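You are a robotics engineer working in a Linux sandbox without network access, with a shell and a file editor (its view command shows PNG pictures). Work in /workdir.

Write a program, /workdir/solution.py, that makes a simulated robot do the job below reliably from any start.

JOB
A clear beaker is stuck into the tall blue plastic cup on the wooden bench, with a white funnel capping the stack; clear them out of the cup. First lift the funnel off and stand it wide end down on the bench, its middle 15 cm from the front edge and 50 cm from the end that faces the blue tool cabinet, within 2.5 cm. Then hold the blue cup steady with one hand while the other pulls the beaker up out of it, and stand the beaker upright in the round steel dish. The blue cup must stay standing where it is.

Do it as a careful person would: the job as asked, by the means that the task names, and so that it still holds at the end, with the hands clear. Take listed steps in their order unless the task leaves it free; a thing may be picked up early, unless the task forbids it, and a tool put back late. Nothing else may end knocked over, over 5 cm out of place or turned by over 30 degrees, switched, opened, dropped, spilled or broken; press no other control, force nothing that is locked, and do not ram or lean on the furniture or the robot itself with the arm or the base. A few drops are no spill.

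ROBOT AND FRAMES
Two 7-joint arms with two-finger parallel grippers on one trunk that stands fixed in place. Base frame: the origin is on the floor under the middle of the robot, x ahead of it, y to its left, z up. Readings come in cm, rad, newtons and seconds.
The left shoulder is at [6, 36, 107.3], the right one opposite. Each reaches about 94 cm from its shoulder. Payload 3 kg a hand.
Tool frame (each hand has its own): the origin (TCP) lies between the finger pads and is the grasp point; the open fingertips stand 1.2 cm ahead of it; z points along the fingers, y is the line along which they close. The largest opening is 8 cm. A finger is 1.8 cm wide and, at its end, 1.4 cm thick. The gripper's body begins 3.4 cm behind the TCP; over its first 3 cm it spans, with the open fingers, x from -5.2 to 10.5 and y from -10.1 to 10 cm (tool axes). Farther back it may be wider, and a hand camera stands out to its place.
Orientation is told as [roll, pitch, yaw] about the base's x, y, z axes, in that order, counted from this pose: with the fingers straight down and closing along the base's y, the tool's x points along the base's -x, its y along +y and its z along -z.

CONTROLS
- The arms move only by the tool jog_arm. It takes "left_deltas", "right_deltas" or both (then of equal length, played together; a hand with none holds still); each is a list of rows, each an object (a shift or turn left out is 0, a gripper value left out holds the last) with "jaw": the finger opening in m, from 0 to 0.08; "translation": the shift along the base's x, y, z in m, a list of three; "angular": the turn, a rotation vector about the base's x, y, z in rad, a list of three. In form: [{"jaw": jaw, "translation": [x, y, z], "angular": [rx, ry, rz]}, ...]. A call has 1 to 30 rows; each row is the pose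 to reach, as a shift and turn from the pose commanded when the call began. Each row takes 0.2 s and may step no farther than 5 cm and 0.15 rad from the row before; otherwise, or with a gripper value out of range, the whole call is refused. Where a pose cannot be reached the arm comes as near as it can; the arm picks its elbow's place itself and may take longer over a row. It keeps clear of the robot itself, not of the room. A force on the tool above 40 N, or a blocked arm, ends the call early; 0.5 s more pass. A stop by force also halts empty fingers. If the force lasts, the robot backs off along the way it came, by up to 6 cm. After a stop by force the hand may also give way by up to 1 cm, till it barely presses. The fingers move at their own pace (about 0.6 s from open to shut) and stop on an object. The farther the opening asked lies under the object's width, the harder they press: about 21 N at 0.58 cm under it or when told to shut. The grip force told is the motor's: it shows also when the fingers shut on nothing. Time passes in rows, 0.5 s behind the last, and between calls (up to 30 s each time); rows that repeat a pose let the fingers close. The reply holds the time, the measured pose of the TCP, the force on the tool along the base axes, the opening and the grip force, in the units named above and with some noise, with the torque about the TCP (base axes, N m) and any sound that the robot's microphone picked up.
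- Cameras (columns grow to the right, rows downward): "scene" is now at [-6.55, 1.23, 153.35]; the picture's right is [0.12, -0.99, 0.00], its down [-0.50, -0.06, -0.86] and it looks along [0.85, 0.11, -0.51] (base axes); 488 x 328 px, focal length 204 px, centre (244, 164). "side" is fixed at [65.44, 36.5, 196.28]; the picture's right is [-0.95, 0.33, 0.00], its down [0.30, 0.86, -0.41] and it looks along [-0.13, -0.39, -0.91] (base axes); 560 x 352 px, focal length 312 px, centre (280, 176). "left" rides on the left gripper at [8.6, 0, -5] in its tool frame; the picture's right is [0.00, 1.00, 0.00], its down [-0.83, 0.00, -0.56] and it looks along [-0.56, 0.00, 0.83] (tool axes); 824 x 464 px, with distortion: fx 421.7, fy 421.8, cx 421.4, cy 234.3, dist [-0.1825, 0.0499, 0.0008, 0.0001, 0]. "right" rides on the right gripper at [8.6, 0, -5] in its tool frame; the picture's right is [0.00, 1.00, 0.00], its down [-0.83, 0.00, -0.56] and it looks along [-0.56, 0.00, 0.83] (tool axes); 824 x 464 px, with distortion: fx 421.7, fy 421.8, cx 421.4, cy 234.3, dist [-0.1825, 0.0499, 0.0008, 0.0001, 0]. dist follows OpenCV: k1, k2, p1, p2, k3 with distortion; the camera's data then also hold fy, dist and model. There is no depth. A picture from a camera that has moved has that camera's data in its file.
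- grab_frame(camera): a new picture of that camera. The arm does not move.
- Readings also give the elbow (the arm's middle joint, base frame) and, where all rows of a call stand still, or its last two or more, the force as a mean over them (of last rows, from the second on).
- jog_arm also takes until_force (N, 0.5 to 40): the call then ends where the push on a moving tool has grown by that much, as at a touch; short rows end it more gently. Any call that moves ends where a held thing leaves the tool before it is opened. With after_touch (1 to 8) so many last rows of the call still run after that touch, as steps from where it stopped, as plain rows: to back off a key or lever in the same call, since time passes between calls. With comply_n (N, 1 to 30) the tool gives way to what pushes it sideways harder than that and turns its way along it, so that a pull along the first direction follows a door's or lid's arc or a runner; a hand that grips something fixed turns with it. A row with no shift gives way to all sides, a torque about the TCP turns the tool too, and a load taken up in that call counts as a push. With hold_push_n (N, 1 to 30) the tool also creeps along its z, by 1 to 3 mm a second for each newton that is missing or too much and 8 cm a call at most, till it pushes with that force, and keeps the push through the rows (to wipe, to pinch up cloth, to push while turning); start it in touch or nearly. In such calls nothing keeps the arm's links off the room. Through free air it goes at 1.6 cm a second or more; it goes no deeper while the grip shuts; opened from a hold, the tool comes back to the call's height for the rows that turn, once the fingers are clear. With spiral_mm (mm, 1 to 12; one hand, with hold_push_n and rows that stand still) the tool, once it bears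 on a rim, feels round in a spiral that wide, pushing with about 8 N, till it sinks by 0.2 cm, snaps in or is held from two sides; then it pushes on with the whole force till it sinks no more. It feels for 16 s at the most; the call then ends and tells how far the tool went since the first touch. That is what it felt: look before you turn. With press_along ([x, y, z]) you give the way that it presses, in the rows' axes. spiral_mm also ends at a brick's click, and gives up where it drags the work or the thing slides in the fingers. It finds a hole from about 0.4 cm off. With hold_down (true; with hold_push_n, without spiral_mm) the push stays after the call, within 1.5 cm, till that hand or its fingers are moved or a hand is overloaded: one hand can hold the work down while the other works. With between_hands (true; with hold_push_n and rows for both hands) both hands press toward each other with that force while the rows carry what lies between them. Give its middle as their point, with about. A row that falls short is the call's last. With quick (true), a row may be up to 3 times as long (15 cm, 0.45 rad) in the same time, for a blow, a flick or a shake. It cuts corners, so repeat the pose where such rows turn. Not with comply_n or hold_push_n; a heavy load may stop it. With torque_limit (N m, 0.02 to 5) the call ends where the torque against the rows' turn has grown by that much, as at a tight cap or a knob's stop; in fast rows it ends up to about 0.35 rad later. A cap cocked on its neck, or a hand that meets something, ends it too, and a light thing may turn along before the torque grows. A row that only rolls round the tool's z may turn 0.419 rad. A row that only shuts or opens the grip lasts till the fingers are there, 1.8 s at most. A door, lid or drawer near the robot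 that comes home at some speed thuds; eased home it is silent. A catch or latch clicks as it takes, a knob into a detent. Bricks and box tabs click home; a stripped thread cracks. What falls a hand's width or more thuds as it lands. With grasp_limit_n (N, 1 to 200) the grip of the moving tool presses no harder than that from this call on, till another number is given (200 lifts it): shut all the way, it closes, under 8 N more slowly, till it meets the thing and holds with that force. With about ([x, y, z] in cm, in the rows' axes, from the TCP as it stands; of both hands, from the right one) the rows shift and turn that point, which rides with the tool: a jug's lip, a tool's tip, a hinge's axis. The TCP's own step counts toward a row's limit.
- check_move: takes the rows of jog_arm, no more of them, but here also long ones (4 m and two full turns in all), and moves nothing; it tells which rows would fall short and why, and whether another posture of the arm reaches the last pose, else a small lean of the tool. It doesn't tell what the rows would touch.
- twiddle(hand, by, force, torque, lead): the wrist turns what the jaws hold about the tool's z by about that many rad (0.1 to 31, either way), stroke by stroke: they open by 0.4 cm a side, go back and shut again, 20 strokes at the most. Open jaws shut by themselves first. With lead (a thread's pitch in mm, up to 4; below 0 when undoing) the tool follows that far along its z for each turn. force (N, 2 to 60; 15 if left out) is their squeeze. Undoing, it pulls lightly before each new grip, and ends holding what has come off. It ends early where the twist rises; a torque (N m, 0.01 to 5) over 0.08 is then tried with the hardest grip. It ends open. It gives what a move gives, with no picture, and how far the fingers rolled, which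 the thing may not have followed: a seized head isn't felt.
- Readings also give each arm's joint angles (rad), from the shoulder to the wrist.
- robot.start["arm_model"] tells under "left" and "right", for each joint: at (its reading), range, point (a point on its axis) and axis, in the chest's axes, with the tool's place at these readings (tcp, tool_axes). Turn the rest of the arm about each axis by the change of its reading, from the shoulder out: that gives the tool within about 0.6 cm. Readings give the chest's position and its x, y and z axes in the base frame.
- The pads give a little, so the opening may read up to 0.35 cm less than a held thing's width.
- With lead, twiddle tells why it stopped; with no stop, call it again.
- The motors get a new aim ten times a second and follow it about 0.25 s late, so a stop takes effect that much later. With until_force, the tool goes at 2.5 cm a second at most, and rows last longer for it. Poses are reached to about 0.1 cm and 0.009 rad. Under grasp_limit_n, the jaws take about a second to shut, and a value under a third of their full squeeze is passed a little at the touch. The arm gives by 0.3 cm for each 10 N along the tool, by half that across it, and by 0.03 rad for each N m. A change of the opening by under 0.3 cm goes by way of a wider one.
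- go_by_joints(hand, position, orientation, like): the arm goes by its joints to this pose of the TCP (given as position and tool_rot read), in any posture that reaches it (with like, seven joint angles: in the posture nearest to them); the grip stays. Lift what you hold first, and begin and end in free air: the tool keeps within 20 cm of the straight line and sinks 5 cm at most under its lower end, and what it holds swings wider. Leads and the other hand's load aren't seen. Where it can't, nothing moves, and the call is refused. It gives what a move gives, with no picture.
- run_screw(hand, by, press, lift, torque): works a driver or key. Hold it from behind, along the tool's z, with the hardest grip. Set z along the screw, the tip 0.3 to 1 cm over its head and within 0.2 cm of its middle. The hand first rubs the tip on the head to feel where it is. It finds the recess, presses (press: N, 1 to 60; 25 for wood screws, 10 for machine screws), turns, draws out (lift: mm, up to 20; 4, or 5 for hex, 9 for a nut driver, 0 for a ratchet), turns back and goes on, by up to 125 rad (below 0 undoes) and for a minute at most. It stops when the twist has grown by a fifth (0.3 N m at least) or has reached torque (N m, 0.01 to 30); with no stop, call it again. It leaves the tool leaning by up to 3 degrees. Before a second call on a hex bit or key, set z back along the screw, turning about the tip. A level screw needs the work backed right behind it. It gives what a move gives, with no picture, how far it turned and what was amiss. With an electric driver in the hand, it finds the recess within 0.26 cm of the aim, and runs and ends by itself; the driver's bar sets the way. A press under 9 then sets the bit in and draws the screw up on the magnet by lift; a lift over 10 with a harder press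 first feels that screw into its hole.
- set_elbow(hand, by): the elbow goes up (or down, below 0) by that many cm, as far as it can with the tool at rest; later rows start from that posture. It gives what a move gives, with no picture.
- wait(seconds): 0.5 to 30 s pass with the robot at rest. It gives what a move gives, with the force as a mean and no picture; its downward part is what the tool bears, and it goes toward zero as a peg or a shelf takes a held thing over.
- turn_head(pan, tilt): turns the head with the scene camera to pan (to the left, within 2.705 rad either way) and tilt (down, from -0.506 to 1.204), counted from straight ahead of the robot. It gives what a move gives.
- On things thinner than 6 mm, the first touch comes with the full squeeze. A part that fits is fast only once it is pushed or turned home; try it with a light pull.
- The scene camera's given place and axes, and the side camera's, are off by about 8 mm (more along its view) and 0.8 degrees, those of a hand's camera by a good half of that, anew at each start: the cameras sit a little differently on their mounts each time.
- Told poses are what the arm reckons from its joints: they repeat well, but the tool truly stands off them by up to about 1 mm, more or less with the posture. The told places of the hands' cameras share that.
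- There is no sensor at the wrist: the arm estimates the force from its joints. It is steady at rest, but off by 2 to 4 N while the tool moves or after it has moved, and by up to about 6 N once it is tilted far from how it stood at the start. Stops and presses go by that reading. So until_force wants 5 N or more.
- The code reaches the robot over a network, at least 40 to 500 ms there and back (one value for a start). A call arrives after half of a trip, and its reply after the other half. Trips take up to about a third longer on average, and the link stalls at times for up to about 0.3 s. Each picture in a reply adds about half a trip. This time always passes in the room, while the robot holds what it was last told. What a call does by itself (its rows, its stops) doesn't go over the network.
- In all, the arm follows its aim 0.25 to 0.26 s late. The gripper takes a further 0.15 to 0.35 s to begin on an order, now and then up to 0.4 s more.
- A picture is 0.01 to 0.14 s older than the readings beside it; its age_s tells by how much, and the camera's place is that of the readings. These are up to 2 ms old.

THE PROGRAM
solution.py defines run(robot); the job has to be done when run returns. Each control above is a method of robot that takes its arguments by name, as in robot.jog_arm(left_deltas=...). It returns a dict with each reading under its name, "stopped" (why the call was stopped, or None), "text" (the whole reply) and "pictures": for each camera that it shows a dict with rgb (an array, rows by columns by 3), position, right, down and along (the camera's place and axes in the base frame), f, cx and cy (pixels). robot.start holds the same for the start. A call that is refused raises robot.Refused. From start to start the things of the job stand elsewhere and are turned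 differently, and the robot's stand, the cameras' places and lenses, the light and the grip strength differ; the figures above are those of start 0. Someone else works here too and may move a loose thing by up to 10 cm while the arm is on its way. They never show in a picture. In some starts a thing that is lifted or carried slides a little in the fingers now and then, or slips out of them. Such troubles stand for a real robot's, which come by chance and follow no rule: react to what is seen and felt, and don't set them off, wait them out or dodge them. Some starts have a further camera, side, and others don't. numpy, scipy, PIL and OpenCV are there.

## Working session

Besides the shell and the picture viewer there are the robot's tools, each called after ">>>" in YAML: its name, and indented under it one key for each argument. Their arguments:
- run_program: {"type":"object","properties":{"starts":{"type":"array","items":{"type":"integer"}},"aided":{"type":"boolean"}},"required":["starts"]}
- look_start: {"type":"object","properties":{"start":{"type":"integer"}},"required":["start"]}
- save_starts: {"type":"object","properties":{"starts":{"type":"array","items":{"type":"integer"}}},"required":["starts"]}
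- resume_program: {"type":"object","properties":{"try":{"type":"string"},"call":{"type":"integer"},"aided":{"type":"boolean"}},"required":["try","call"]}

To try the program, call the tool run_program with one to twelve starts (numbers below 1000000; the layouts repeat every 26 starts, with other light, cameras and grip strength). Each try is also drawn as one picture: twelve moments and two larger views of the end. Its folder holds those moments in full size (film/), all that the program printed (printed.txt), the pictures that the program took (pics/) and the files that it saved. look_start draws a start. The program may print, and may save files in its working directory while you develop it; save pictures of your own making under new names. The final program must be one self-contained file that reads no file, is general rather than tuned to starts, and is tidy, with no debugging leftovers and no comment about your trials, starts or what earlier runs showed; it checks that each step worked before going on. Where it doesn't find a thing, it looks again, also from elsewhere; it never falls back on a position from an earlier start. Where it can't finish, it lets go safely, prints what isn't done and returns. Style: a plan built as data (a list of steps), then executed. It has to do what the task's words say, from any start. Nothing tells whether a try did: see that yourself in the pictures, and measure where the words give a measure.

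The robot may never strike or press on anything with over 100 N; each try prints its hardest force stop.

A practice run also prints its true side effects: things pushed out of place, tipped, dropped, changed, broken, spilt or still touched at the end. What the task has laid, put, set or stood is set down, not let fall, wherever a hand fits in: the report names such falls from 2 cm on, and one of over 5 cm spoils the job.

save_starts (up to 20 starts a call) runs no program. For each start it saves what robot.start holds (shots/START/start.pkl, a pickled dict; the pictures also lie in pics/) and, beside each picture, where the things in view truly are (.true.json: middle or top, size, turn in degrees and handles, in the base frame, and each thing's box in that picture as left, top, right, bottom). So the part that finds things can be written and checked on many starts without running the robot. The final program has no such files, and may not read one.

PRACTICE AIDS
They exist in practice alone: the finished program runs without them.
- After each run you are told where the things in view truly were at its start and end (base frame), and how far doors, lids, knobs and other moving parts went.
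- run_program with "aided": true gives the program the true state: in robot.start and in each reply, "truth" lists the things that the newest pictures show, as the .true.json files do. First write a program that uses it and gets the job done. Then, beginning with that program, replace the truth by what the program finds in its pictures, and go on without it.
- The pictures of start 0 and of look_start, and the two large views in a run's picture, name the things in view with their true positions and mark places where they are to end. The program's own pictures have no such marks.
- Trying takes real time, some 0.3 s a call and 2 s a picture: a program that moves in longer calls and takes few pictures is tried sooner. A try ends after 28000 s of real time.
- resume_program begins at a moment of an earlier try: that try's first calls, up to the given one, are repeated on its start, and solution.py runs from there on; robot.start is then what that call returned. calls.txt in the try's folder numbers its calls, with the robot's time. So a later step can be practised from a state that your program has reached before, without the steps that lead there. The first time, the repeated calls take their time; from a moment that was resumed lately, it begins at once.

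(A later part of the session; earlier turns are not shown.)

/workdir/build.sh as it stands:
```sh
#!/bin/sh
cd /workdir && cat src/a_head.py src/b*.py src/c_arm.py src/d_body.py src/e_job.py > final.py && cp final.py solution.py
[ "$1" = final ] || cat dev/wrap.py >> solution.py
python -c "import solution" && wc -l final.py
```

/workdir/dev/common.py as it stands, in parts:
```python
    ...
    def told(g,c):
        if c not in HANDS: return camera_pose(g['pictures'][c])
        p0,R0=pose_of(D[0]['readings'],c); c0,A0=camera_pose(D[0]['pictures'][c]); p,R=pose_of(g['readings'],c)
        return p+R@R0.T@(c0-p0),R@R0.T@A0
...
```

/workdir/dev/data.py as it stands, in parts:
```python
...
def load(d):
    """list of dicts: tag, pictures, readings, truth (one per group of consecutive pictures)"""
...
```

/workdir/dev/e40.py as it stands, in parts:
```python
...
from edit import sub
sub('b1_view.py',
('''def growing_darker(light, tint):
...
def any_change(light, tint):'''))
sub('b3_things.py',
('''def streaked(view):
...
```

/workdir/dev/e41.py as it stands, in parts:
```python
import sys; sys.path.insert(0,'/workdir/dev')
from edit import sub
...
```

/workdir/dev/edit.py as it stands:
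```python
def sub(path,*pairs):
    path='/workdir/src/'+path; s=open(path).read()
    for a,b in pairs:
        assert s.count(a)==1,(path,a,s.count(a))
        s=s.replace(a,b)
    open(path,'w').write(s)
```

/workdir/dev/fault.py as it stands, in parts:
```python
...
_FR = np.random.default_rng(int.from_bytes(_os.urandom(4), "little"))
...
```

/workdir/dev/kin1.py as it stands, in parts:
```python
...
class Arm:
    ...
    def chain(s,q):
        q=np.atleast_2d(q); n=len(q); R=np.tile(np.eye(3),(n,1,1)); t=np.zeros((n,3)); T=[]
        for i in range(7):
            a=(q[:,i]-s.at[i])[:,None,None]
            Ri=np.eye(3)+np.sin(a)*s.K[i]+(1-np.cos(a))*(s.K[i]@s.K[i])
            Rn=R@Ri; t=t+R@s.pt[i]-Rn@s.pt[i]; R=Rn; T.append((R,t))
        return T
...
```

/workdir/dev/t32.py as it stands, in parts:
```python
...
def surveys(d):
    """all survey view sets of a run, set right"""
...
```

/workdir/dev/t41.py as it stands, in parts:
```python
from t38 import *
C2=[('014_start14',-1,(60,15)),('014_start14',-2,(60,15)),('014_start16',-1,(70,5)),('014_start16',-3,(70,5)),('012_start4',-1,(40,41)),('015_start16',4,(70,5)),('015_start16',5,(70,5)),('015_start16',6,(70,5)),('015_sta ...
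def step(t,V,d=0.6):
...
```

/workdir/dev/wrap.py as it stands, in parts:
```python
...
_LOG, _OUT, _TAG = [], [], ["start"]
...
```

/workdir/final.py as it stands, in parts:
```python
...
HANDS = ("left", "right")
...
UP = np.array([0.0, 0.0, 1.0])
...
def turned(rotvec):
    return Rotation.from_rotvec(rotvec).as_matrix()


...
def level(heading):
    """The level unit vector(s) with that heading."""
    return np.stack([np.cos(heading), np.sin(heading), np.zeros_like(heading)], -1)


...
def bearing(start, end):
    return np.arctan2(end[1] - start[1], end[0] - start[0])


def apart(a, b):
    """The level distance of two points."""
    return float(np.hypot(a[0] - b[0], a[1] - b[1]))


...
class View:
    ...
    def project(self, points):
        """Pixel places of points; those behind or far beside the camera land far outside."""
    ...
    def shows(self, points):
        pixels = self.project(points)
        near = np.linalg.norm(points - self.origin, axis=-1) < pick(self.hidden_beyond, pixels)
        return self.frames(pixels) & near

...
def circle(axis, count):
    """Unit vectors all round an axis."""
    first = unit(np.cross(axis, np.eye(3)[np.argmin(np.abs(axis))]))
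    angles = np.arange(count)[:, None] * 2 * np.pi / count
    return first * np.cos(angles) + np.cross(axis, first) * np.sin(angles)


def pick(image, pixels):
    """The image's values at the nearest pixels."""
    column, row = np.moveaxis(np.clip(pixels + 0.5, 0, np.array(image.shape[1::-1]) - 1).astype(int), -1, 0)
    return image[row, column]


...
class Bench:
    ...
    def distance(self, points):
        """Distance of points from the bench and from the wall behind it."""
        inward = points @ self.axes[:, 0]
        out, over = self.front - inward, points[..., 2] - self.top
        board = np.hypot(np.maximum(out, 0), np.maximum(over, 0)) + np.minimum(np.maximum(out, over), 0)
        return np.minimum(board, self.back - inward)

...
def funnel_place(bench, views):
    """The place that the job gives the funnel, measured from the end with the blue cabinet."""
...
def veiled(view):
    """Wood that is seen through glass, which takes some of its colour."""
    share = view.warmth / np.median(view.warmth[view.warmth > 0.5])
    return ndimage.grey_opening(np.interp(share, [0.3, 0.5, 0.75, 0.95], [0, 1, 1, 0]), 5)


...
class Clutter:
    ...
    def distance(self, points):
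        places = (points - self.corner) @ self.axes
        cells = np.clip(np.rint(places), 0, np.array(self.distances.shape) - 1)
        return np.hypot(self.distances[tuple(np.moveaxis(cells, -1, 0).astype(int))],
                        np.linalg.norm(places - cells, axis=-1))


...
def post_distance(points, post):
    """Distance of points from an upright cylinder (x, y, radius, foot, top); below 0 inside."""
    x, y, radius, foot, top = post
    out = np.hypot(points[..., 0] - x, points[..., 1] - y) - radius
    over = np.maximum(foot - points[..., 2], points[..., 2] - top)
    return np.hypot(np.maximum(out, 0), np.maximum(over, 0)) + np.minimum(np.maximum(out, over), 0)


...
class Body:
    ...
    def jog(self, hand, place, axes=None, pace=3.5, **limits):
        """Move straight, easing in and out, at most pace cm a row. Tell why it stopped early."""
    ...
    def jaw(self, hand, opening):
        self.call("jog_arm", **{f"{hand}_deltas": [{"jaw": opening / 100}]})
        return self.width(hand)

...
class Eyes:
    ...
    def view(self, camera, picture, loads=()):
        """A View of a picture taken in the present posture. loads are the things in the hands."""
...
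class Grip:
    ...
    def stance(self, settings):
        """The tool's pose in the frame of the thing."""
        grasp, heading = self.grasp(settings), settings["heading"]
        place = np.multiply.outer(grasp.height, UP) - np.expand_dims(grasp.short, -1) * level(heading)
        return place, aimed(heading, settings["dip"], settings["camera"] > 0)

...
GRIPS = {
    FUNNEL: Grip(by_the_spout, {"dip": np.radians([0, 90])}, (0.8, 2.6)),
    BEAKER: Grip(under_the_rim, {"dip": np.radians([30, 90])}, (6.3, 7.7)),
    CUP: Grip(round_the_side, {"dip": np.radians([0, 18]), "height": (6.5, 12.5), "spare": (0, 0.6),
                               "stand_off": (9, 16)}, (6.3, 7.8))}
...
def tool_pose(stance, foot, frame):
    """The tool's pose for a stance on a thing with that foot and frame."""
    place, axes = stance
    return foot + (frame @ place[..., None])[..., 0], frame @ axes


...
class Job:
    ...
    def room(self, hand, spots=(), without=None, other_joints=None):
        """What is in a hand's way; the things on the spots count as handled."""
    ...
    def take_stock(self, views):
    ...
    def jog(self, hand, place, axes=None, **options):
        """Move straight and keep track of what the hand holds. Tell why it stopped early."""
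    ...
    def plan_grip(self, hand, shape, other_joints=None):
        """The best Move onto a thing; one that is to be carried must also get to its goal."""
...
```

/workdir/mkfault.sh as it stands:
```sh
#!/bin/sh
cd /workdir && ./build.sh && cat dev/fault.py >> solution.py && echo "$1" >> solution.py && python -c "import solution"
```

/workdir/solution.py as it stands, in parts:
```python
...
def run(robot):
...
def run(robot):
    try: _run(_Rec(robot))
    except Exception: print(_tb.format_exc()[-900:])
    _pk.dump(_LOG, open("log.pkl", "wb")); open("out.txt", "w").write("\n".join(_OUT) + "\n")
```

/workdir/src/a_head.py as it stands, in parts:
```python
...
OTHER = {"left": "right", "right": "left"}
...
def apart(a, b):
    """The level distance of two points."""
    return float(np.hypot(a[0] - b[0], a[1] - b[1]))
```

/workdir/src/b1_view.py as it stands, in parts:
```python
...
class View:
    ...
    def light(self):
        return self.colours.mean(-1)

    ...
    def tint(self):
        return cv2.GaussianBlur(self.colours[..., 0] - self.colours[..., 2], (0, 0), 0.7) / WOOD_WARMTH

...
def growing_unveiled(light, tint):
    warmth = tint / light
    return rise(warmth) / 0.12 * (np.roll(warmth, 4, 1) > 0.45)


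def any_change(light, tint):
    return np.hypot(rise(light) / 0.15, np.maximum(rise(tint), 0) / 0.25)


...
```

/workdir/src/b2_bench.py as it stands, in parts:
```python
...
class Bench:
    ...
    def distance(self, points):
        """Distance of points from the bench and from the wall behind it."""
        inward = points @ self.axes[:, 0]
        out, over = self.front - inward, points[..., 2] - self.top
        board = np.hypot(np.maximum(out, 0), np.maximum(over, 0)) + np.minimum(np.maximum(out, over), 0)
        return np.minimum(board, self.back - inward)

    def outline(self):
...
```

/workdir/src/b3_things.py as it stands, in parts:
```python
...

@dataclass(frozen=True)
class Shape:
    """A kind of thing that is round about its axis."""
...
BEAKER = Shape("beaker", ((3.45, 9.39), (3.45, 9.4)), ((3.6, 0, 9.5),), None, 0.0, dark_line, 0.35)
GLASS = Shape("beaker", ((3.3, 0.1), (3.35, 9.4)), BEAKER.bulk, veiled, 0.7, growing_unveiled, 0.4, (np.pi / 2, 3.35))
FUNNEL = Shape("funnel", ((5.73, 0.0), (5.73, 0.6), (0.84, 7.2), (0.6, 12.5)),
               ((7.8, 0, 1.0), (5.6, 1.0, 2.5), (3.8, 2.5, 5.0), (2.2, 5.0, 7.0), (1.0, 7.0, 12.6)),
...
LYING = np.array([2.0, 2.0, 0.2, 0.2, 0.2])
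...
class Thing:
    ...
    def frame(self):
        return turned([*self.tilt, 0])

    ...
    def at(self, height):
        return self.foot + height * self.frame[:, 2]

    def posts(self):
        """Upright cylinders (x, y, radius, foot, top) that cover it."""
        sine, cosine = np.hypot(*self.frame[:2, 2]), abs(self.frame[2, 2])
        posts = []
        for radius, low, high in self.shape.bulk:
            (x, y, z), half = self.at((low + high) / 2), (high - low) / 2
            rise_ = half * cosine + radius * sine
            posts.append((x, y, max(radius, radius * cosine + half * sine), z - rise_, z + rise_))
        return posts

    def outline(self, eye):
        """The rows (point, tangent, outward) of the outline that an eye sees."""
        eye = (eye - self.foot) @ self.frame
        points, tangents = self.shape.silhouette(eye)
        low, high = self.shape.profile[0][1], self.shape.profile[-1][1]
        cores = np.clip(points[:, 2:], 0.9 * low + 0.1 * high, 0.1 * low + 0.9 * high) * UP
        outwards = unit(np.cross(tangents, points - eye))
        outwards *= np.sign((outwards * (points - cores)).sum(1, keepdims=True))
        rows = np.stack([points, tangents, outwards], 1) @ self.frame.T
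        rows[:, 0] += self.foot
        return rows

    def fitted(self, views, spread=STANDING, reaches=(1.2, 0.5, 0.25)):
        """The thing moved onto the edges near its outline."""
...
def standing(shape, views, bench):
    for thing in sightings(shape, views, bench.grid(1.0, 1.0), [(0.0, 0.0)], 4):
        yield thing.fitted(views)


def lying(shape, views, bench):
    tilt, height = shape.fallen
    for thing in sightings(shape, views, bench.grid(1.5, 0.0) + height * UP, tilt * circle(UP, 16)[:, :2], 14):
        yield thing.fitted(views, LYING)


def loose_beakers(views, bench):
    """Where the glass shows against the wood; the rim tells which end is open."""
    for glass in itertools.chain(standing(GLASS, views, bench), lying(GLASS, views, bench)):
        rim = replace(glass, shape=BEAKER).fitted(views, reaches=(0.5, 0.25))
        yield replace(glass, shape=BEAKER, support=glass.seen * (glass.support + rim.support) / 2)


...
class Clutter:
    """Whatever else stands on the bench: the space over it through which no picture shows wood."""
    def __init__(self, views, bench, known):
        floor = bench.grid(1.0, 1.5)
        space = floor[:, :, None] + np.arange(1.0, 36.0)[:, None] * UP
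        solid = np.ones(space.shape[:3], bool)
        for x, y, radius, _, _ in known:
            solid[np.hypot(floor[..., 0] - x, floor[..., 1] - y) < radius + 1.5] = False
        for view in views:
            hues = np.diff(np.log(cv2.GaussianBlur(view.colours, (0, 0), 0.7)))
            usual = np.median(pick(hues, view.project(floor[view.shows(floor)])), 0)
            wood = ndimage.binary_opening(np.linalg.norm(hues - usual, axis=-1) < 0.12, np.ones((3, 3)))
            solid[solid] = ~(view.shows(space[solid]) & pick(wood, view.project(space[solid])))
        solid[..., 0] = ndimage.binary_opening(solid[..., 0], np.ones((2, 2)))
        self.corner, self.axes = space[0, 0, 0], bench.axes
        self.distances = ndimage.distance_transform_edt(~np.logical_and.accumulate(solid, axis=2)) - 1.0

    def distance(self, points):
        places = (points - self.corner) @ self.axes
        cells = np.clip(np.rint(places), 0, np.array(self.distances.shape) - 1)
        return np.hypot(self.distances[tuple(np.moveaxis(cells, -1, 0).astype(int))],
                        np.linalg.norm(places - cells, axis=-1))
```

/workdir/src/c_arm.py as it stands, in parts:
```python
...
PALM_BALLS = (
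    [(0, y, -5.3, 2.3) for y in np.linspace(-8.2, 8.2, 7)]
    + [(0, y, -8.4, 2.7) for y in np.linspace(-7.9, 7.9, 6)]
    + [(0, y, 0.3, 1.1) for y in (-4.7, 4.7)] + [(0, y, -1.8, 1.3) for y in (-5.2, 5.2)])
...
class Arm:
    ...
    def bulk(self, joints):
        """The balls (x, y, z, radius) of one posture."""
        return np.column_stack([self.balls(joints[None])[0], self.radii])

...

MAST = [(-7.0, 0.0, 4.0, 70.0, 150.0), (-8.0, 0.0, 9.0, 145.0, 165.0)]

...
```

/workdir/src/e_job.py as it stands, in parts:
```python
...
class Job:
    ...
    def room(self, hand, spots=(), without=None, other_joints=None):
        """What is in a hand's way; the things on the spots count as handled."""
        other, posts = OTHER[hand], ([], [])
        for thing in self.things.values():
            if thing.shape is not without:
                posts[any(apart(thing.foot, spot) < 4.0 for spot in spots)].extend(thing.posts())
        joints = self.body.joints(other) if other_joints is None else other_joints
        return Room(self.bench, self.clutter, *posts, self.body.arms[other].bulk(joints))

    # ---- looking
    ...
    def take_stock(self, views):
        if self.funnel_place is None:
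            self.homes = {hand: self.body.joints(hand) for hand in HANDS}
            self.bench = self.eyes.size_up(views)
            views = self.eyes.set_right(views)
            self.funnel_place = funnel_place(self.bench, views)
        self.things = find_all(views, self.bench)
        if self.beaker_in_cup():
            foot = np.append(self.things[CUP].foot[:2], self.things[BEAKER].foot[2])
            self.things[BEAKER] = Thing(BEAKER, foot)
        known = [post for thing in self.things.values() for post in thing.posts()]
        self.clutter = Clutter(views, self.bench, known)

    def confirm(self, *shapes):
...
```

```bash
cd /workdir && python - <<'EOF'
import sys; sys.path.insert(0,'/workdir/dev')
from edit import sub
sub('b1_view.py',('''def any_change(light, tint):''','''def growing_veiled(light, tint):
    return growing_unveiled(light[:, ::-1], tint[:, ::-1])[:, ::-1]


def any_change(light, tint):'''))
sub('b3_things.py',
('''    """Where the glass shows against the wood; the rim tells which end is open."""
    for glass in itertools.chain(standing(GLASS, views, bench), lying(GLASS, views, bench)):
        rim = replace(glass, shape=BEAKER).fitted(views, reaches=(0.5, 0.25))
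        yield replace(glass, shape=BEAKER, support=glass.seen * (glass.support + rim.support) / 2)
''','''    """Where the glass shows with wood all behind it; its mouth veils the wood less than its wall."""
    bench = replace(bench, back=bench.back - 18.0)
    for glass in itertools.chain(standing(GLASS, views, bench), lying(GLASS, views, bench)):
        mouth = replace(glass, shape=MOUTH).fitted(views, LYING / 8, reaches=(0.4,))
        yield replace(glass, shape=BEAKER, support=glass.seen * (glass.support + mouth.support))
'''),
('''FUNNEL = Shape(''','''MOUTH = replace(BEAKER, edge=growing_veiled)
FUNNEL = Shape('''))
EOF
./build.sh; cd dev; cat > t42.py <<'EOF'
from t41 import *
for d,k,p in C2+[('01*_start108',2,'s'),('015_start22',3,'x'),('015_start22',4,'x'),('015_start22',5,'x'),('015_start22',6,'x'),('015_start22',8,'x')]:
    job,S=surveys(glob.glob('/workdir/runs/'+d)[0]); B=sorted(m.loose_beakers(S[k][2],job.bench),key=lambda t:-t.support); b=B[0]
    ok=(not b.fallen) if p=='s' else (not b.seen) if p=='x' else (m.apart(b.at(9.5),p)<m.apart(b.foot,p)) if p else m.apart(b.foot,(83.5,10.9))<2
    other=next((x.support for x in B if x.frame[:,2]@b.frame[:,2]<0.7),0)
    print(d[4:],k,'ok' if ok else 'WRONG',round(float(b.support),2),round(float(other),2),end=' | ')
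EOF
python t42.py
```

```text
1505 final.py
start14 -1 ok 0.83 0.8 | start14 -2 WRONG 0.84 0.84 | start16 -1 ok 1.01 0.93 | start16 -3 ok 1.09 0.96 | start4 -1 ok 1.26 0.81 | start16 4 WRONG 1.05 0.97 | start16 5 WRONG 0.98 0.89 | start16 6 ok 1.06 1.05 | start23 4 ok 1.08 0.88 | start23 5 ok 1.07 0.91 | start21 2 ok 0.8 0.76 | start21 3 ok 0.8 0.76 | start21 5 ok 0.78 0.76 | start23 2 ok 1.07 0.0 | start20 2 ok 0.58 0.0 | start108 2 ok 0.78 0.56 | start22 3 WRONG 0.51 0.0 | start22 4 WRONG 0.62 0.0 | start22 5 ok 0.0 0.0 | start22 6 ok 0.0 0.0 | start22 8 ok 0.0 0.0 | 
```

```bash
cd /workdir && python - <<'EOF'
import pickle
for n in (16,21,23):
    L=pickle.load(open(f'runs/015_start{n}/log.pkl','rb'))
    print(n,max(i for i,(t,c,a,r) in enumerate(L) if t=='grip the beaker' and c=='go_by_joints'))
open('solution.py','w').write('def run(robot):\n    robot.wait(seconds=0.5)\n    robot.grab_frame(camera="left")\n')
EOF
```

```text
16 111
21 111
23 90
```

>>> resume_program:
  try: "015_start16"
  call: 111

```text
start 16: the program ran to its end; ended at 241 s after 2 calls; force stops 0; side effects: beaker tipped; beaker was dropped, not set down; lab beaker was let fall 12 cm into its place; picture: runs/018_start16/film.png
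truly, at the start (base frame, cm): funnel middle [68.3, 2.4, 115.2], turned -178.0 degrees; side bench top top [81.5, 0.0, 90.0], turned -90.0 degrees; water cup middle [69.3, 2.5, 97.5], turned -178.0 degrees; lab beaker middle [69.5, 2.5, 107.3], turned -178.0 degrees; steel dish middle [55.1, 33.6, 93.0], turned -167.0 degrees
truly, at the end (base frame, cm): funnel middle [63.1, -25.8, 96.2], turned -176.0 degrees; side bench top top [81.5, 0.0, 90.0], turned -90.0 degrees; water cup middle [69.4, 2.5, 97.5], turned -178.0 degrees; lab beaker middle [65.9, 15.0, 93.3], turned -160.0 degrees; steel dish middle [55.1, 33.5, 93.0], turned -167.0 degrees; rubber stamp middle [84.8, 30.0, 93.9], turned -90.0 degrees; ink pad middle [86.8, 16.0, 90.8], turned -90.0 degrees; left side bench drawer middle [68.9, 32.9, 77.8], slid to 0.0 (shut 0.0, open 41.5)
truly, parts that move: right side bench drawer slides from 0 (shut) to 415 (open) mm: 0 at the start, 0 to 0 on the way, 0 at the end; torch switch slides from 0 (shut) to 10 (open) mm: 0 at the start, 0 to 0 on the way, 0 at the end; spray bottle trigger turns from 0 (shut) to 20 (open) degrees: -0 at the start, -0 to -0 on the way, -0 at the end; left side bench drawer slides from 0 (shut) to 415 (open) mm: 0 at the start, 0 to 0 on the way, 0 at the end
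```

>>> resume_program:
  try: "015_start21"
  call: 111

```text
start 21: the program ran to its end; ended at 260 s after 2 calls; force stops 0; side effects: beaker tipped; beaker was dropped, not set down; lab beaker was let fall 17 cm into its place; picture: runs/019_start21/film.png
truly, at the start (base frame, cm): funnel middle [92.0, 4.9, 115.2], turned 67.0 degrees; side bench top top [86.5, -5.0, 90.0], turned -90.0 degrees; water cup middle [91.6, 4.0, 97.5], turned 67.0 degrees; lab beaker middle [91.5, 3.8, 107.3], turned 67.0 degrees; steel dish middle [71.3, 32.4, 93.0], turned -44.0 degrees
truly, at the end (base frame, cm): funnel middle [69.7, -29.1, 96.2], turned 67.0 degrees; side bench top top [86.5, -5.0, 90.0], turned -90.0 degrees; water cup middle [91.7, 4.0, 97.5], turned 67.0 degrees; lab beaker middle [83.0, 6.2, 93.3], turned 1.0 degrees; steel dish middle [71.3, 32.4, 93.0], turned -44.0 degrees; sample card middle [105.0, -15.0, 90.0], turned -180.0 degrees; ink pad middle [101.0, 26.7, 90.8], turned -90.0 degrees; left side bench drawer middle [73.8, 27.9, 77.8], slid to 0.0 (shut 0.0, open 41.5); sponge middle [83.0, -38.0, 91.6]; right side bench drawer middle [73.8, -37.9, 77.8], slid to 0.0 (shut 0.0, open 41.5); spray bottle trigger middle [106.0, -34.3, 112.5], turned to -0.0 degrees (shut 0.0, open 20.0)
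truly, parts that move: spray bottle trigger turns from 0 (shut) to 20 (open) degrees: -0 at the start, -0 to -0 on the way, -0 at the end; right side bench drawer slides from 0 (shut) to 415 (open) mm: 0 at the start, 0 to 0 on the way, 0 at the end; torch switch slides from 0 (shut) to 10 (open) mm: 0 at the start, 0 to 0 on the way, 0 at the end; left side bench drawer slides from 0 (shut) to 415 (open) mm: 0 at the start, 0 to 0 on the way, 0 at the end
```

>>> resume_program:
  try: "015_start23"
  call: 90

```text
start 23: the program ran to its end; ended at 220 s after 2 calls; force stops 0; side effects: beaker tipped; beaker was dropped, not set down; lab beaker was let fall 6 cm into its place; picture: runs/020_start23/film.png
truly, at the start (base frame, cm): funnel middle [63.2, -13.1, 115.2], turned 175.0 degrees; side bench top top [81.5, 0.0, 90.0], turned -90.0 degrees; water cup middle [64.2, -13.2, 97.5], turned 175.0 degrees; lab beaker middle [64.4, -13.2, 107.3], turned 175.0 degrees; steel dish middle [60.1, 17.0, 93.0], turned -94.0 degrees
truly, at the end (base frame, cm): funnel middle [63.0, -25.7, 96.2], turned 175.0 degrees; side bench top top [81.5, 0.0, 90.0], turned -90.0 degrees; water cup middle [64.2, -13.2, 97.5], turned 175.0 degrees; lab beaker middle [70.8, 6.3, 93.3], turned 92.0 degrees; steel dish middle [60.1, 17.0, 93.0], turned -94.0 degrees; left side bench drawer middle [68.9, 32.9, 77.8], slid to 0.0 (shut 0.0, open 41.5); sponge middle [78.0, -33.0, 91.6]; sample card middle [100.0, -10.0, 90.0], turned 180.0 degrees; ink pad middle [102.9, 16.0, 90.8], turned -90.0 degrees; right side bench drawer middle [68.8, -32.9, 77.8], slid to 0.0 (shut 0.0, open 41.5)
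truly, parts that move: spray bottle trigger turns from 0 (shut) to 20 (open) degrees: -0 at the start, -0 to -0 on the way, -0 at the end; torch switch slides from 0 (shut) to 10 (open) mm: 0 at the start, 0 to 0 on the way, 0 at the end; right side bench drawer slides from 0 (shut) to 415 (open) mm: 0 at the start, 0 to 0 on the way, 0 at the end; left side bench drawer slides from 0 (shut) to 415 (open) mm: 0 at the start, 0 to 0 on the way, 0 at the end
```

```bash
cd /workdir && python - <<'EOF'
import cv2,glob,numpy as np
fs=[sorted(glob.glob(d+'/pics/*left.png'))[-1] for d in sorted(glob.glob('runs/01[89]_*')+glob.glob('runs/020_*'))]; print(fs)
cv2.imwrite('dev/close.png',np.hstack([cv2.imread(f)[:,220:620] for f in fs]))
EOF
```

```text
['runs/018_start16/pics/142_left.png', 'runs/019_start21/pics/143_left.png', 'runs/020_start23/pics/116_left.png']
```

View /workdir/dev/close.png

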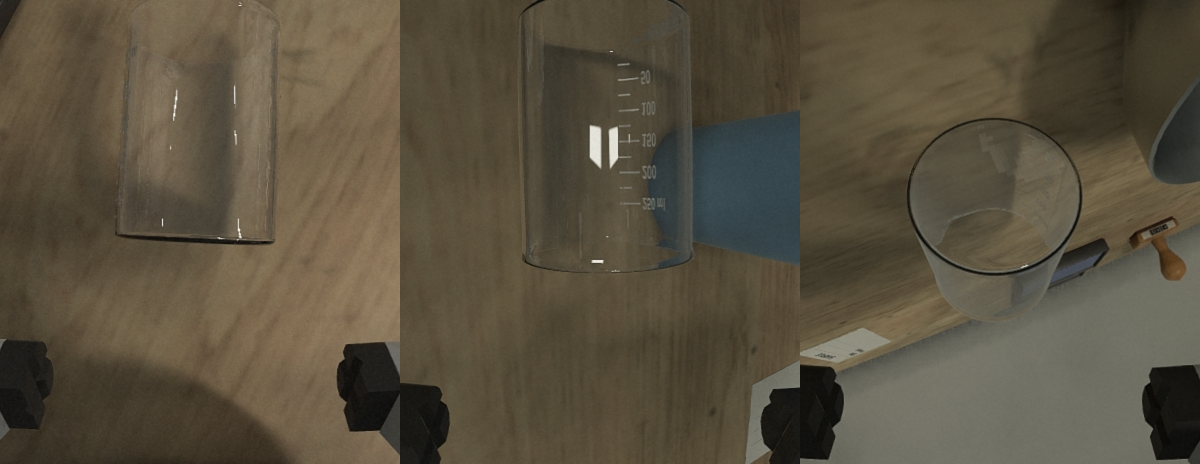

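```bash
cd /workdir && ./build.sh; cd dev; cat > t43.py <<'EOF'
from t41 import *
def veil(g,V):
    p=np.concatenate([g.at(h)+1.5*m.circle(g.frame[:,2],6) for h in (2,4,6,8)])
    return [round(float((m.pick(m.veiled(v),v.project(p))*v.shows(p)).mean()),2) for v in V]
for d,k in [('015_start22',3),('015_start22',4),('014_start14',-1),('015_start21',2),('015_start20',2),('01*_start108',2)]:
    job,S=surveys(glob.glob('/workdir/runs/'+d)[0]); b=max(m.loose_beakers(S[k][2],job.bench),key=lambda t:t.support)
    print(d,k,b.at(4.75),b.frame[:,2],round(b.support,2),round(replace(b,shape=m.GLASS).fitted(S[k][2],m.LYING).support,2),veil(b,S[k][2]))
EOF
python t43.py; cd ..; cat >> dev/fault.py <<'EOF'
def _tumble(job):
    """drops the funnel beside the stack, tilted"""
    h = job.holds[FUNNEL].hand; p, a = job.body.told[h]
    q = np.append(job.funnel_place[:2] + _FR.uniform(-6, 8, 2), job.bench.top + 13)
    job.body.jog(h, np.append(q[:2], p[2]), a)
    w = level(np.array(bearing((0, 0), a[:, 2]) + _FR.uniform(-1.2, 1.2) + np.pi / 2))
    job.body.jog(h, q, turned(-1.2 * w * np.sign(a[2, 2] + 0.95 - 0.5)) @ a if False else turned(1.15 * w) @ a)
    job.body.jaw(h, 8.0); job.body.jog(h, q + 14 * UP); job.body.jaw(h, 0.0); _OUT.append(f"    FAULT tumble {q}")
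EOF
./mkfault.sh '_after("lift the funnel off", _tumble)
PLAN = PLAN[:5]'
```

```text
1505 final.py
015_start22 3 [104.62 -32.    92.76] [ 0.76  0.64 -0.13] 0.51 0.42 [0.04, 0.0, 0.43]
015_start22 4 [103.   -31.78  93.13] [ 0.95  0.29 -0.08] 0.62 0.44 [0.05, 0.01, 0.4]
014_start14 -1 [70.6   3.76 93.58] [-0.67  0.74  0.  ] 0.83 0.57 [0.66, 0.95, 0.92]
015_start21 2 [83.1   6.2  93.59] [-0.08 -1.    0.05] 0.8 0.61 [0.6, 0.92, 0.06]
015_start20 2 [65.76 29.55 94.78] [ 0. -0.  1.] 0.58 0.46 [0.9, 0.0, 1.0]
01*_start108 2 [79.08 -1.7  94.94] [ 0. -0.  1.] 0.78 0.51 [0.57, 0.2, 0.8]
1505 final.py
```

>>> run_program:
  starts: [1,3,7,11,18]

```text
start 1: the program ran to its end; ended at 88 s after 25 calls; force stops 0; side effects: funnel was dropped, not set down; funnel was let fall 7 cm into its place; picture: runs/021_start1/film.png
truly, at the start (base frame, cm): funnel middle [56.3, 10.9, 115.2], turned 19.0 degrees; side bench top top [81.5, 0.0, 90.0], turned -90.0 degrees; water cup middle [55.3, 10.6, 97.5], turned 19.0 degrees; lab beaker middle [55.1, 10.5, 107.3], turned 19.0 degrees; steel dish middle [66.1, 26.3, 93.0], turned -70.0 degrees
truly, at the end (base frame, cm): funnel middle [54.3, -22.8, 96.2], turned -50.0 degrees; side bench top top [81.5, 0.0, 90.0], turned -90.0 degrees; water cup middle [55.3, 10.6, 97.5], turned 19.0 degrees; lab beaker middle [55.1, 10.5, 107.3], turned 19.0 degrees; steel dish middle [66.1, 26.3, 93.0], turned -70.0 degrees
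truly, parts that move: spray bottle trigger turns from 0 (shut) to 20 (open) degrees: -0 at the start, -0 to -0 on the way, -0 at the end; right side bench drawer slides from 0 (shut) to 415 (open) mm: 0 at the start, 0 to 0 on the way, 0 at the end; torch switch slides from 0 (shut) to 10 (open) mm: 0 at the start, 0 to 0 on the way, 0 at the end
Could not stand the funnel on its place: no way was found to carry the funnel.
Could not let go safely: no way was found to carry the funnel.
Could not let go safely: no way was found to carry the funnel.
Could not let go safely: no way was found to carry the funnel.
Could not let go safely: no way was found to carry the funnel.
Not done: standing the funnel in its place and standing the beaker in its place.

start 3: the program ran to its end; ended at 98 s after 46 calls; force stops 0; side effects: funnel tipped; funnel was dropped, not set down; picture: runs/021_start3/film.png
truly, at the start (base frame, cm): funnel middle [85.6, 10.8, 115.2], turned 24.0 degrees; side bench top top [86.5, -5.0, 90.0], turned -90.0 degrees; water cup middle [84.7, 10.4, 97.5], turned 24.0 degrees; lab beaker middle [84.5, 10.3, 107.3], turned 24.0 degrees; steel dish middle [59.7, 24.2, 93.0], turned -171.0 degrees
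truly, at the end (base frame, cm): funnel middle [59.9, -48.2, 92.5], turned -2.0 degrees; side bench top top [86.5, -5.0, 90.0], turned -90.0 degrees; water cup middle [84.7, 10.4, 97.5], turned 24.0 degrees; lab beaker middle [84.5, 10.3, 107.3], turned 24.0 degrees; steel dish middle [59.7, 24.2, 93.0], turned -171.0 degrees
truly, parts that move: right side bench drawer slides from 0 (shut) to 415 (open) mm: 0 at the start, 0 to 0 on the way, 0 at the end; torch switch slides from 0 (shut) to 10 (open) mm: 0 at the start, 0 to 0 on the way, 0 at the end; spray bottle trigger turns from 0 (shut) to 20 (open) degrees: -0 at the start, -0 to -0 on the way, -0 at the end
Could not stand the funnel on its place: the funnel has left the fingers.
Could not grip the funnel: no way was found to take the funnel.
Could not grip the funnel: no way was found to take the funnel.
Could not grip the funnel: no way was found to take the funnel.
Could not grip the funnel: no way was found to take the funnel.
Not done: standing the funnel in its place and standing the beaker in its place.

start 7: the program ran to its end; ended at 245 s after 109 calls; force stops 0; side effects: funnel tipped; funnel on the floor; funnel was dropped, not set down; picture: runs/021_start7/film.png
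truly, at the start (base frame, cm): funnel middle [52.4, 24.4, 115.2], turned -170.0 degrees; side bench top top [81.5, 0.0, 90.0], turned -90.0 degrees; water cup middle [53.4, 24.6, 97.5], turned -170.0 degrees; lab beaker middle [53.6, 24.6, 107.3], turned -170.0 degrees; steel dish middle [58.8, 55.8, 93.0], turned 47.0 degrees
truly, at the end (base frame, cm): funnel middle [14.9, -34.1, 2.5], turned -176.0 degrees; side bench top top [81.5, 0.0, 90.0], turned -90.0 degrees; water cup middle [53.4, 24.6, 97.5], turned -170.0 degrees; lab beaker middle [53.6, 24.6, 107.3], turned -170.0 degrees; steel dish middle [58.8, 55.8, 93.0], turned 47.0 degrees
truly, parts that move: spray bottle trigger turns from 0 (shut) to 20 (open) degrees: -0 at the start, -0 to -0 on the way, -0 at the end; torch switch slides from 0 (shut) to 10 (open) mm: 0 at the start, 0 to 0 on the way, 0 at the end; right side bench drawer slides from 0 (shut) to 415 (open) mm: 0 at the start, 0 to 0 on the way, 0 at the end
Could not stand the funnel on its place: the funnel has left the fingers.
Could not find the things: the funnel was not found.
Could not find the things: the funnel was not found.
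Could not find the things: the funnel was not found.
Could not find the things: the funnel was not found.
Not done: standing the funnel in its place and standing the beaker in its place.

start 11: the program ran to its end; ended at 99 s after 49 calls; force stops 0; side effects: none; picture: runs/021_start11/film.png
truly, at the start (base frame, cm): funnel middle [70.4, 14.5, 115.2], turned -61.0 degrees; side bench top top [81.5, -5.0, 90.0], turned -90.0 degrees; water cup middle [69.9, 15.4, 97.5], turned -61.0 degrees; lab beaker middle [69.8, 15.6, 107.3], turned -61.0 degrees; steel dish middle [77.0, 49.5, 93.0], turned -117.0 degrees
truly, at the end (base frame, cm): funnel middle [64.9, -31.0, 96.2], turned -41.0 degrees; side bench top top [81.5, -5.0, 90.0], turned -90.0 degrees; water cup middle [69.9, 15.4, 97.5], turned -61.0 degrees; lab beaker middle [69.8, 15.5, 107.3], turned -61.0 degrees; steel dish middle [77.0, 49.5, 93.0], turned -117.0 degrees
truly, parts that move: left side bench drawer slides from 0 (shut) to 415 (open) mm: 0 at the start, 0 to 0 on the way, 0 at the end; spray bottle trigger turns from 0 (shut) to 20 (open) degrees: -0 at the start, -0 to -0 on the way, -0 at the end; right side bench drawer slides from 0 (shut) to 415 (open) mm: 0 at the start, 0 to 0 on the way, 0 at the end; torch switch slides from 0 (shut) to 10 (open) mm: 0 at the start, 0 to 0 on the way, 0 at the end
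Could not stand the funnel on its place: the funnel has left the fingers.
Done: the funnel stands on its place and the beaker in the dish.

start 18: the program ran to its end; ended at 94 s after 49 calls; force stops 0; side effects: none; picture: runs/021_start18/film.png
truly, at the start (base frame, cm): funnel middle [70.9, 18.1, 115.2], turned -113.0 degrees; side bench top top [81.5, 0.0, 90.0], turned -90.0 degrees; water cup middle [71.3, 19.0, 97.5], turned -113.0 degrees; lab beaker middle [71.4, 19.1, 107.3], turned -113.0 degrees; steel dish middle [56.3, 34.3, 93.0], turned -93.0 degrees
truly, at the end (base frame, cm): funnel middle [63.9, -26.1, 96.2], turned -106.0 degrees; side bench top top [81.5, 0.0, 90.0], turned -90.0 degrees; water cup middle [71.3, 19.0, 97.5], turned -113.0 degrees; lab beaker middle [71.4, 19.1, 107.3], turned -113.0 degrees; steel dish middle [56.3, 34.3, 93.0], turned -93.0 degrees
truly, parts that move: left side bench drawer slides from 0 (shut) to 415 (open) mm: 0 at the start, 0 to 0 on the way, 0 at the end; right side bench drawer slides from 0 (shut) to 415 (open) mm: 0 at the start, 0 to 0 on the way, 0 at the end; spray bottle trigger turns from 0 (shut) to 20 (open) degrees: -0 at the start, -0 to -0 on the way, -0 at the end; torch switch slides from 0 (shut) to 10 (open) mm: 0 at the start, 0 to 0 on the way, 0 at the end
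Could not stand the funnel on its place: the funnel has left the fingers.
Done: the funnel stands on its place and the beaker in the dish.
```

```bash
cd /workdir && for n in 3 11 18; do echo == $n; grep -E "move " runs/021_start$n/out.txt | cut -c1-110; grep -A1 -E "^#.*(find|confirm)" runs/021_start$n/out.txt | grep -o "funnel\[[^]]*\]/[0-9./]*" | uniq | sed -n '2,4p'; done
cd dev; cat > t44.py <<'EOF'
from t41 import *
job,S=surveys('/workdir/runs/021_start3'); V=S[-1][2]; job.take_stock(V); f=job.things[m.FUNNEL]
print(f.foot,f.frame[:,2],f.support,f.at(8.6),f.at(12.5))
g=m.GRIPS[m.FUNNEL]
for hand in m.HANDS:
    print(hand,job.plan_grip(hand,m.FUNNEL))
ahead=m.bearing((0,0),-f.frame[2]); room=job.room('right',[f.foot])
B=np.array(m.FITTING_BALLS+m.PALM_BALLS)
for dip in (0,.12,.25):
  for cam in (-1,1):
    p,a=m.tool_pose(g.stance(dict(dip=np.array(dip),heading=np.array(ahead),camera=cam)),f.foot,f.frame)
    pts=p+B[:,:3]@a.T
    print(dip,cam,p,a[:,2],'bench',(room.bench.distance(pts)-B[:,3]).min().round(1),'things',(room.distance(pts)-B[:,3]).min().round(1),'handled',min((m.post_distance(pts[:8],q)+.7-B[:8,3]).min() for q in room.handled).round(1))
EOF
python t44.py
```

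```text
== 3
    move funnel left cost 0.82 {'dip': 39.8, 'heading': 4.3, 'camera': 0.4, 'turn': -50.0}
funnel[ 61.37 -42.91  95.79]/113/0.84
funnel[ 61.3  -42.93  95.83]/113/0.85
funnel[ 61.29 -42.91  95.83]/113/0.86
== 11
    move funnel left cost 0.60 {'dip': 48.8, 'heading': 16.0, 'camera': 0.0, 'turn': -59.4}
    move funnel right cost 0.37 {'dip': 57.6, 'heading': 91.2, 'camera': 0.8, 'turn': 3.4}
funnel[ 60.21 -36.43  90.06]/0/0.88
funnel[ 64.13 -30.37  90.18]/0/0.84
== 18
    move funnel left cost 0.51 {'dip': 59.8, 'heading': -32.7, 'camera': -0.3, 'turn': -21.7}
    move funnel right cost 0.38 {'dip': 57.9, 'heading': 117.5, 'camera': 0.6, 'turn': -18.4}
funnel[ 53.22 -13.08  90.09]/0/0.88
funnel[ 64.23 -25.05  90.15]/0/0.88
[ 61.31 -42.93  95.83] [-0.38 -0.84 -0.39] 0.8481012658227848 [ 58.05 -50.15  92.47] [ 56.58 -53.42  90.95]
left None
right None
0 -1 [ 58.05 -50.15  92.47] [ 0.16  0.36 -0.92] bench 1.0 things 2.4 handled -2.7
0 1 [ 58.05 -50.15  92.47] [ 0.16  0.36 -0.92] bench 1.0 things 2.4 handled -2.5
0.12 -1 [ 58.05 -50.15  92.47] [ 0.2   0.45 -0.87] bench 1.0 things 2.4 handled -2.1
0.12 1 [ 58.05 -50.15  92.47] [ 0.2   0.45 -0.87] bench 1.0 things 2.4 handled -1.6
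0.25 -1 [ 58.05 -50.15  92.47] [ 0.25  0.55 -0.8 ] bench 1.0 things 2.4 handled -1.5
0.25 1 [ 58.05 -50.15  92.47] [ 0.25  0.55 -0.8 ] bench -0.4 things 2.4 handled -0.7
```

```bash
cd /workdir && cat > dev/e42.py <<'EOF'
import sys; sys.path.insert(0,'/workdir/dev')
from edit import sub
sub('a_head.py',('''    return float(np.hypot(a[0] - b[0], a[1] - b[1]))
''','''    return float(np.hypot(a[0] - b[0], a[1] - b[1]))


def corner_distance(out, over):
    """Distance from a solid, given how far outside its side and over its top; below 0 inside."""
    return np.hypot(np.maximum(out, 0), np.maximum(over, 0)) + np.minimum(np.maximum(out, over), 0)


def bulk_distance(points, bulk):
    """Distance of points from cylinders (radius, low, high) round the z axis."""
    spokes, heights = np.hypot(points[..., 0], points[..., 1]), points[..., 2]
    return np.min([corner_distance(spokes - radius, np.maximum(low - heights, heights - high))
                   for radius, low, high in bulk], 0)
'''))
sub('b2_bench.py',('''        out, over = self.front - inward, points[..., 2] - self.top
        board = np.hypot(np.maximum(out, 0), np.maximum(over, 0)) + np.minimum(np.maximum(out, over), 0)
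        return np.minimum(board, self.back - inward)
''','''        return np.minimum(corner_distance(self.front - inward, points[..., 2] - self.top), self.back - inward)
'''))
s=open('/workdir/src/b3_things.py').read(); a=s.index('    def posts(self):'); b=s.index('    def outline(self, eye):')
sub('b3_things.py',(s[a:b],'''    def distance(self, points):
        return bulk_distance(((points - self.foot) @ self.frame).astype(np.float32), self.shape.bulk)

'''),
('''        for x, y, radius, _, _ in known:
            solid[np.hypot(floor[..., 0] - x, floor[..., 1] - y) < radius + 1.5] = False
''','''        for thing in known:
            solid[thing.distance(space).min(2) < 1.5] = False
'''),
('''    """Where the glass shows with wood all behind it; its mouth veils the wood less than its wall."""
    bench = replace(bench, back=bench.back - 18.0)
    for glass in itertools.chain(standing(GLASS, views, bench), lying(GLASS, views, bench)):
        mouth = replace(glass, shape=MOUTH).fitted(views, LYING / 8, reaches=(0.4,))
        yield replace(glass, shape=BEAKER, support=glass.seen * (glass.support + mouth.support))
''','''    """Where glass veils the wood; the open end does so less than the wall beside it."""
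    veils = [(view, veiled(view)) for view in views]
    for glass in itertools.chain(standing(GLASS, views, bench), lying(GLASS, views, bench)):
        core = np.linspace(glass.at(1.5), glass.at(8.0), 14)
        filled = np.mean([pick(veil, view.project(core)) * view.shows(core) for view, veil in veils]) > 0.3
        mouth = replace(glass, shape=MOUTH).fitted(views, LYING / 8, reaches=(0.4,))
        yield replace(glass, shape=BEAKER, support=(glass.seen and filled) * (glass.support + mouth.support))
'''))
s=open('/workdir/src/c_arm.py').read(); a=s.index('MAST = ['); b=s.index('@dataclass\nclass Move')
sub('c_arm.py',(s[a:b],'''MAST_PLACE, MAST_BULK = np.array([-7.5, 0.0, 0.0]), ((4.0, 70.0, 150.0), (9.0, 145.0, 165.0))


@dataclass
class Room:
    """What an arm has to keep clear of. Palm and fingers may go near the handled things."""
    bench: Bench
    clutter: Clutter
    things: list
    handled: list
    other_arm: np.ndarray  # its balls (x, y, z, radius)

    def distance(self, points):
        """Distance of points from the other arm and from what is on the bench and not handled."""
        gaps = np.min([obstacle.distance(points) for obstacle in (self.clutter, *self.things)], 0)
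        for ball in self.other_arm.astype(np.float32):
            offset = points - ball[:3]
            gaps = np.minimum(gaps, np.sqrt(np.einsum("...i,...i", offset, offset)) - ball[3] - 0.7)
        return gaps

    def clearance(self, arm, joints):
        """The least gap in each posture."""
        balls = arm.balls(joints.reshape(-1, 7)).astype(np.float32)
        gaps = np.min([self.bench.distance(balls), self.distance(balls),
                       bulk_distance(balls - MAST_PLACE, MAST_BULK)], 0)
        behind_palm = np.s_[:, :-len(PALM_BALLS)]
        for thing in self.handled:
            gaps[behind_palm] = np.minimum(gaps[behind_palm], thing.distance(balls[behind_palm]) + 0.7)
        return (gaps - arm.radii).min(1).reshape(joints.shape[:-1])


'''))
sub('e_job.py',('''        other, posts = OTHER[hand], ([], [])
        for thing in self.things.values():
            if thing.shape is not without:
                posts[any(apart(thing.foot, spot) < 4.0 for spot in spots)].extend(thing.posts())
        joints = self.body.joints(other) if other_joints is None else other_joints
        return Room(self.bench, self.clutter, *posts, self.body.arms[other].bulk(joints))
''','''        things = [thing for thing in self.things.values() if thing.shape is not without]
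        handled = [thing for thing in things if any(apart(thing.foot, spot) < 4.0 for spot in spots)]
        joints = self.body.joints(OTHER[hand]) if other_joints is None else other_joints
        return Room(self.bench, self.clutter, [thing for thing in things if thing not in handled], handled,
                    self.body.arms[OTHER[hand]].bulk(joints))
'''),
('''        known = [post for thing in self.things.values() for post in thing.posts()]
        self.clutter = Clutter(views, self.bench, known)
''','''        self.clutter = Clutter(views, self.bench, self.things.values())
'''))
EOF
python dev/e42.py && ./build.sh && cd dev && python t42.py | sed 's/start//g' && echo && sed -i '/^ahead=/,$d' t44.py && python t44.py | cut -c1-260
cd ..; python - <<'EOF'
s=open('dev/fault.py').read()
a=s.index('def _tumble')
s=s[:a]+'''def _tumble(job):
    """lays the funnel on its side"""
    h = job.holds[FUNNEL].hand; p, a = job.body.told[h]
    q = np.append(job.funnel_place[:2] + _FR.uniform([2, -6], [10, 4]), job.bench.top + 8.5)
    job.body.jog(h, np.append(q[:2], p[2]), a)
    w = level(np.array(bearing((0, 0), a[:, 2]) + _FR.uniform(-0.6, 0.6) + np.pi / 2))
    b = turned(1.45 * w) @ a if a[2, 2] > -0.6 else turned(-1.0 * w) @ a
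    job.body.jog(h, q + 10 * UP, b); job.body.jog(h, q, b, until_force=8)
    job.body.jaw(h, 8.0); job.body.jog(h, q + 16 * UP, b); job.body.jog(h, q + 25 * UP, a); job.holds.clear(); _OUT.append(f"    FAULT tumble {q}")
'''
open('dev/fault.py','w').write(s)
EOF
```

```text
1499 final.py
14 -1 ok 0.83 0.8 | 14 -2 WRONG 0.84 0.84 | 16 -1 ok 1.01 0.93 | 16 -3 ok 1.09 0.96 | 4 -1 ok 1.26 0.81 | 16 4 WRONG 1.05 0.97 | 16 5 WRONG 0.98 0.89 | 16 6 ok 1.06 1.05 | 23 4 ok 1.08 0.88 | 23 5 ok 1.07 0.91 | 21 2 ok 0.8 0.76 | 21 3 ok 0.8 0.76 | 21 5 ok 0.78 0.76 | 23 2 ok 1.07 0.0 | 20 2 ok 0.58 0.0 | 108 2 ok 0.78 0.56 | 22 3 ok 0.0 0.0 | 22 4 ok 0.0 0.0 | 22 5 ok 0.0 0.0 | 22 6 ok 0.0 0.0 | 22 8 ok 0.0 0.0 | 
[ 61.31 -42.93  95.83] [-0.38 -0.84 -0.39] 0.8481012658227848 [ 58.05 -50.15  92.47] [ 56.58 -53.42  90.95]
left None
right Move(hand='right', settings={'dip': np.float64(0.08501713896145933), 'heading': np.float64(-1.993999822747162), 'camera': np.float64(0.10239406844155866), 'turn': np.float64(0.7987208210194063)}, joints=array([-0.46,  0.2 ,  0.09,  2.24,  0.68,  0.8 , -2
```

```bash
cd /workdir && python - <<'EOF'
s=open('dev/fault.py').read()
a=s.index('def _tumble')
s=s[:a]+'''def _tumble(job):
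    """pushes the standing funnel over"""
    h = min(HANDS, key=lambda h: apart(job.body.told[h][0], job.funnel_place)); p, a = job.body.told[h]
    tip = job.things[FUNNEL].at(11.5); v = level(np.array(_FR.uniform(-1.9, 0.1)))
    job.body.jaw(h, 0.0); job.body.jog(h, tip - 4 * v + 6 * UP); job.body.jog(h, tip - 4 * v)
    job.body.jog(h, tip + 5 * v, pace=1.5); job.body.jog(h, tip + 13 * v - 2.5 * UP, pace=2.5); job.body.jog(h, tip + 10 * v + 14 * UP); job.body.jaw(h, 8.0)
    _OUT.append(f"    FAULT tumble {v}")
'''
open('dev/fault.py','w').write(s)
EOF
./mkfault.sh '_after("stand the funnel on its place", _tumble)'
```

```text
1499 final.py
```

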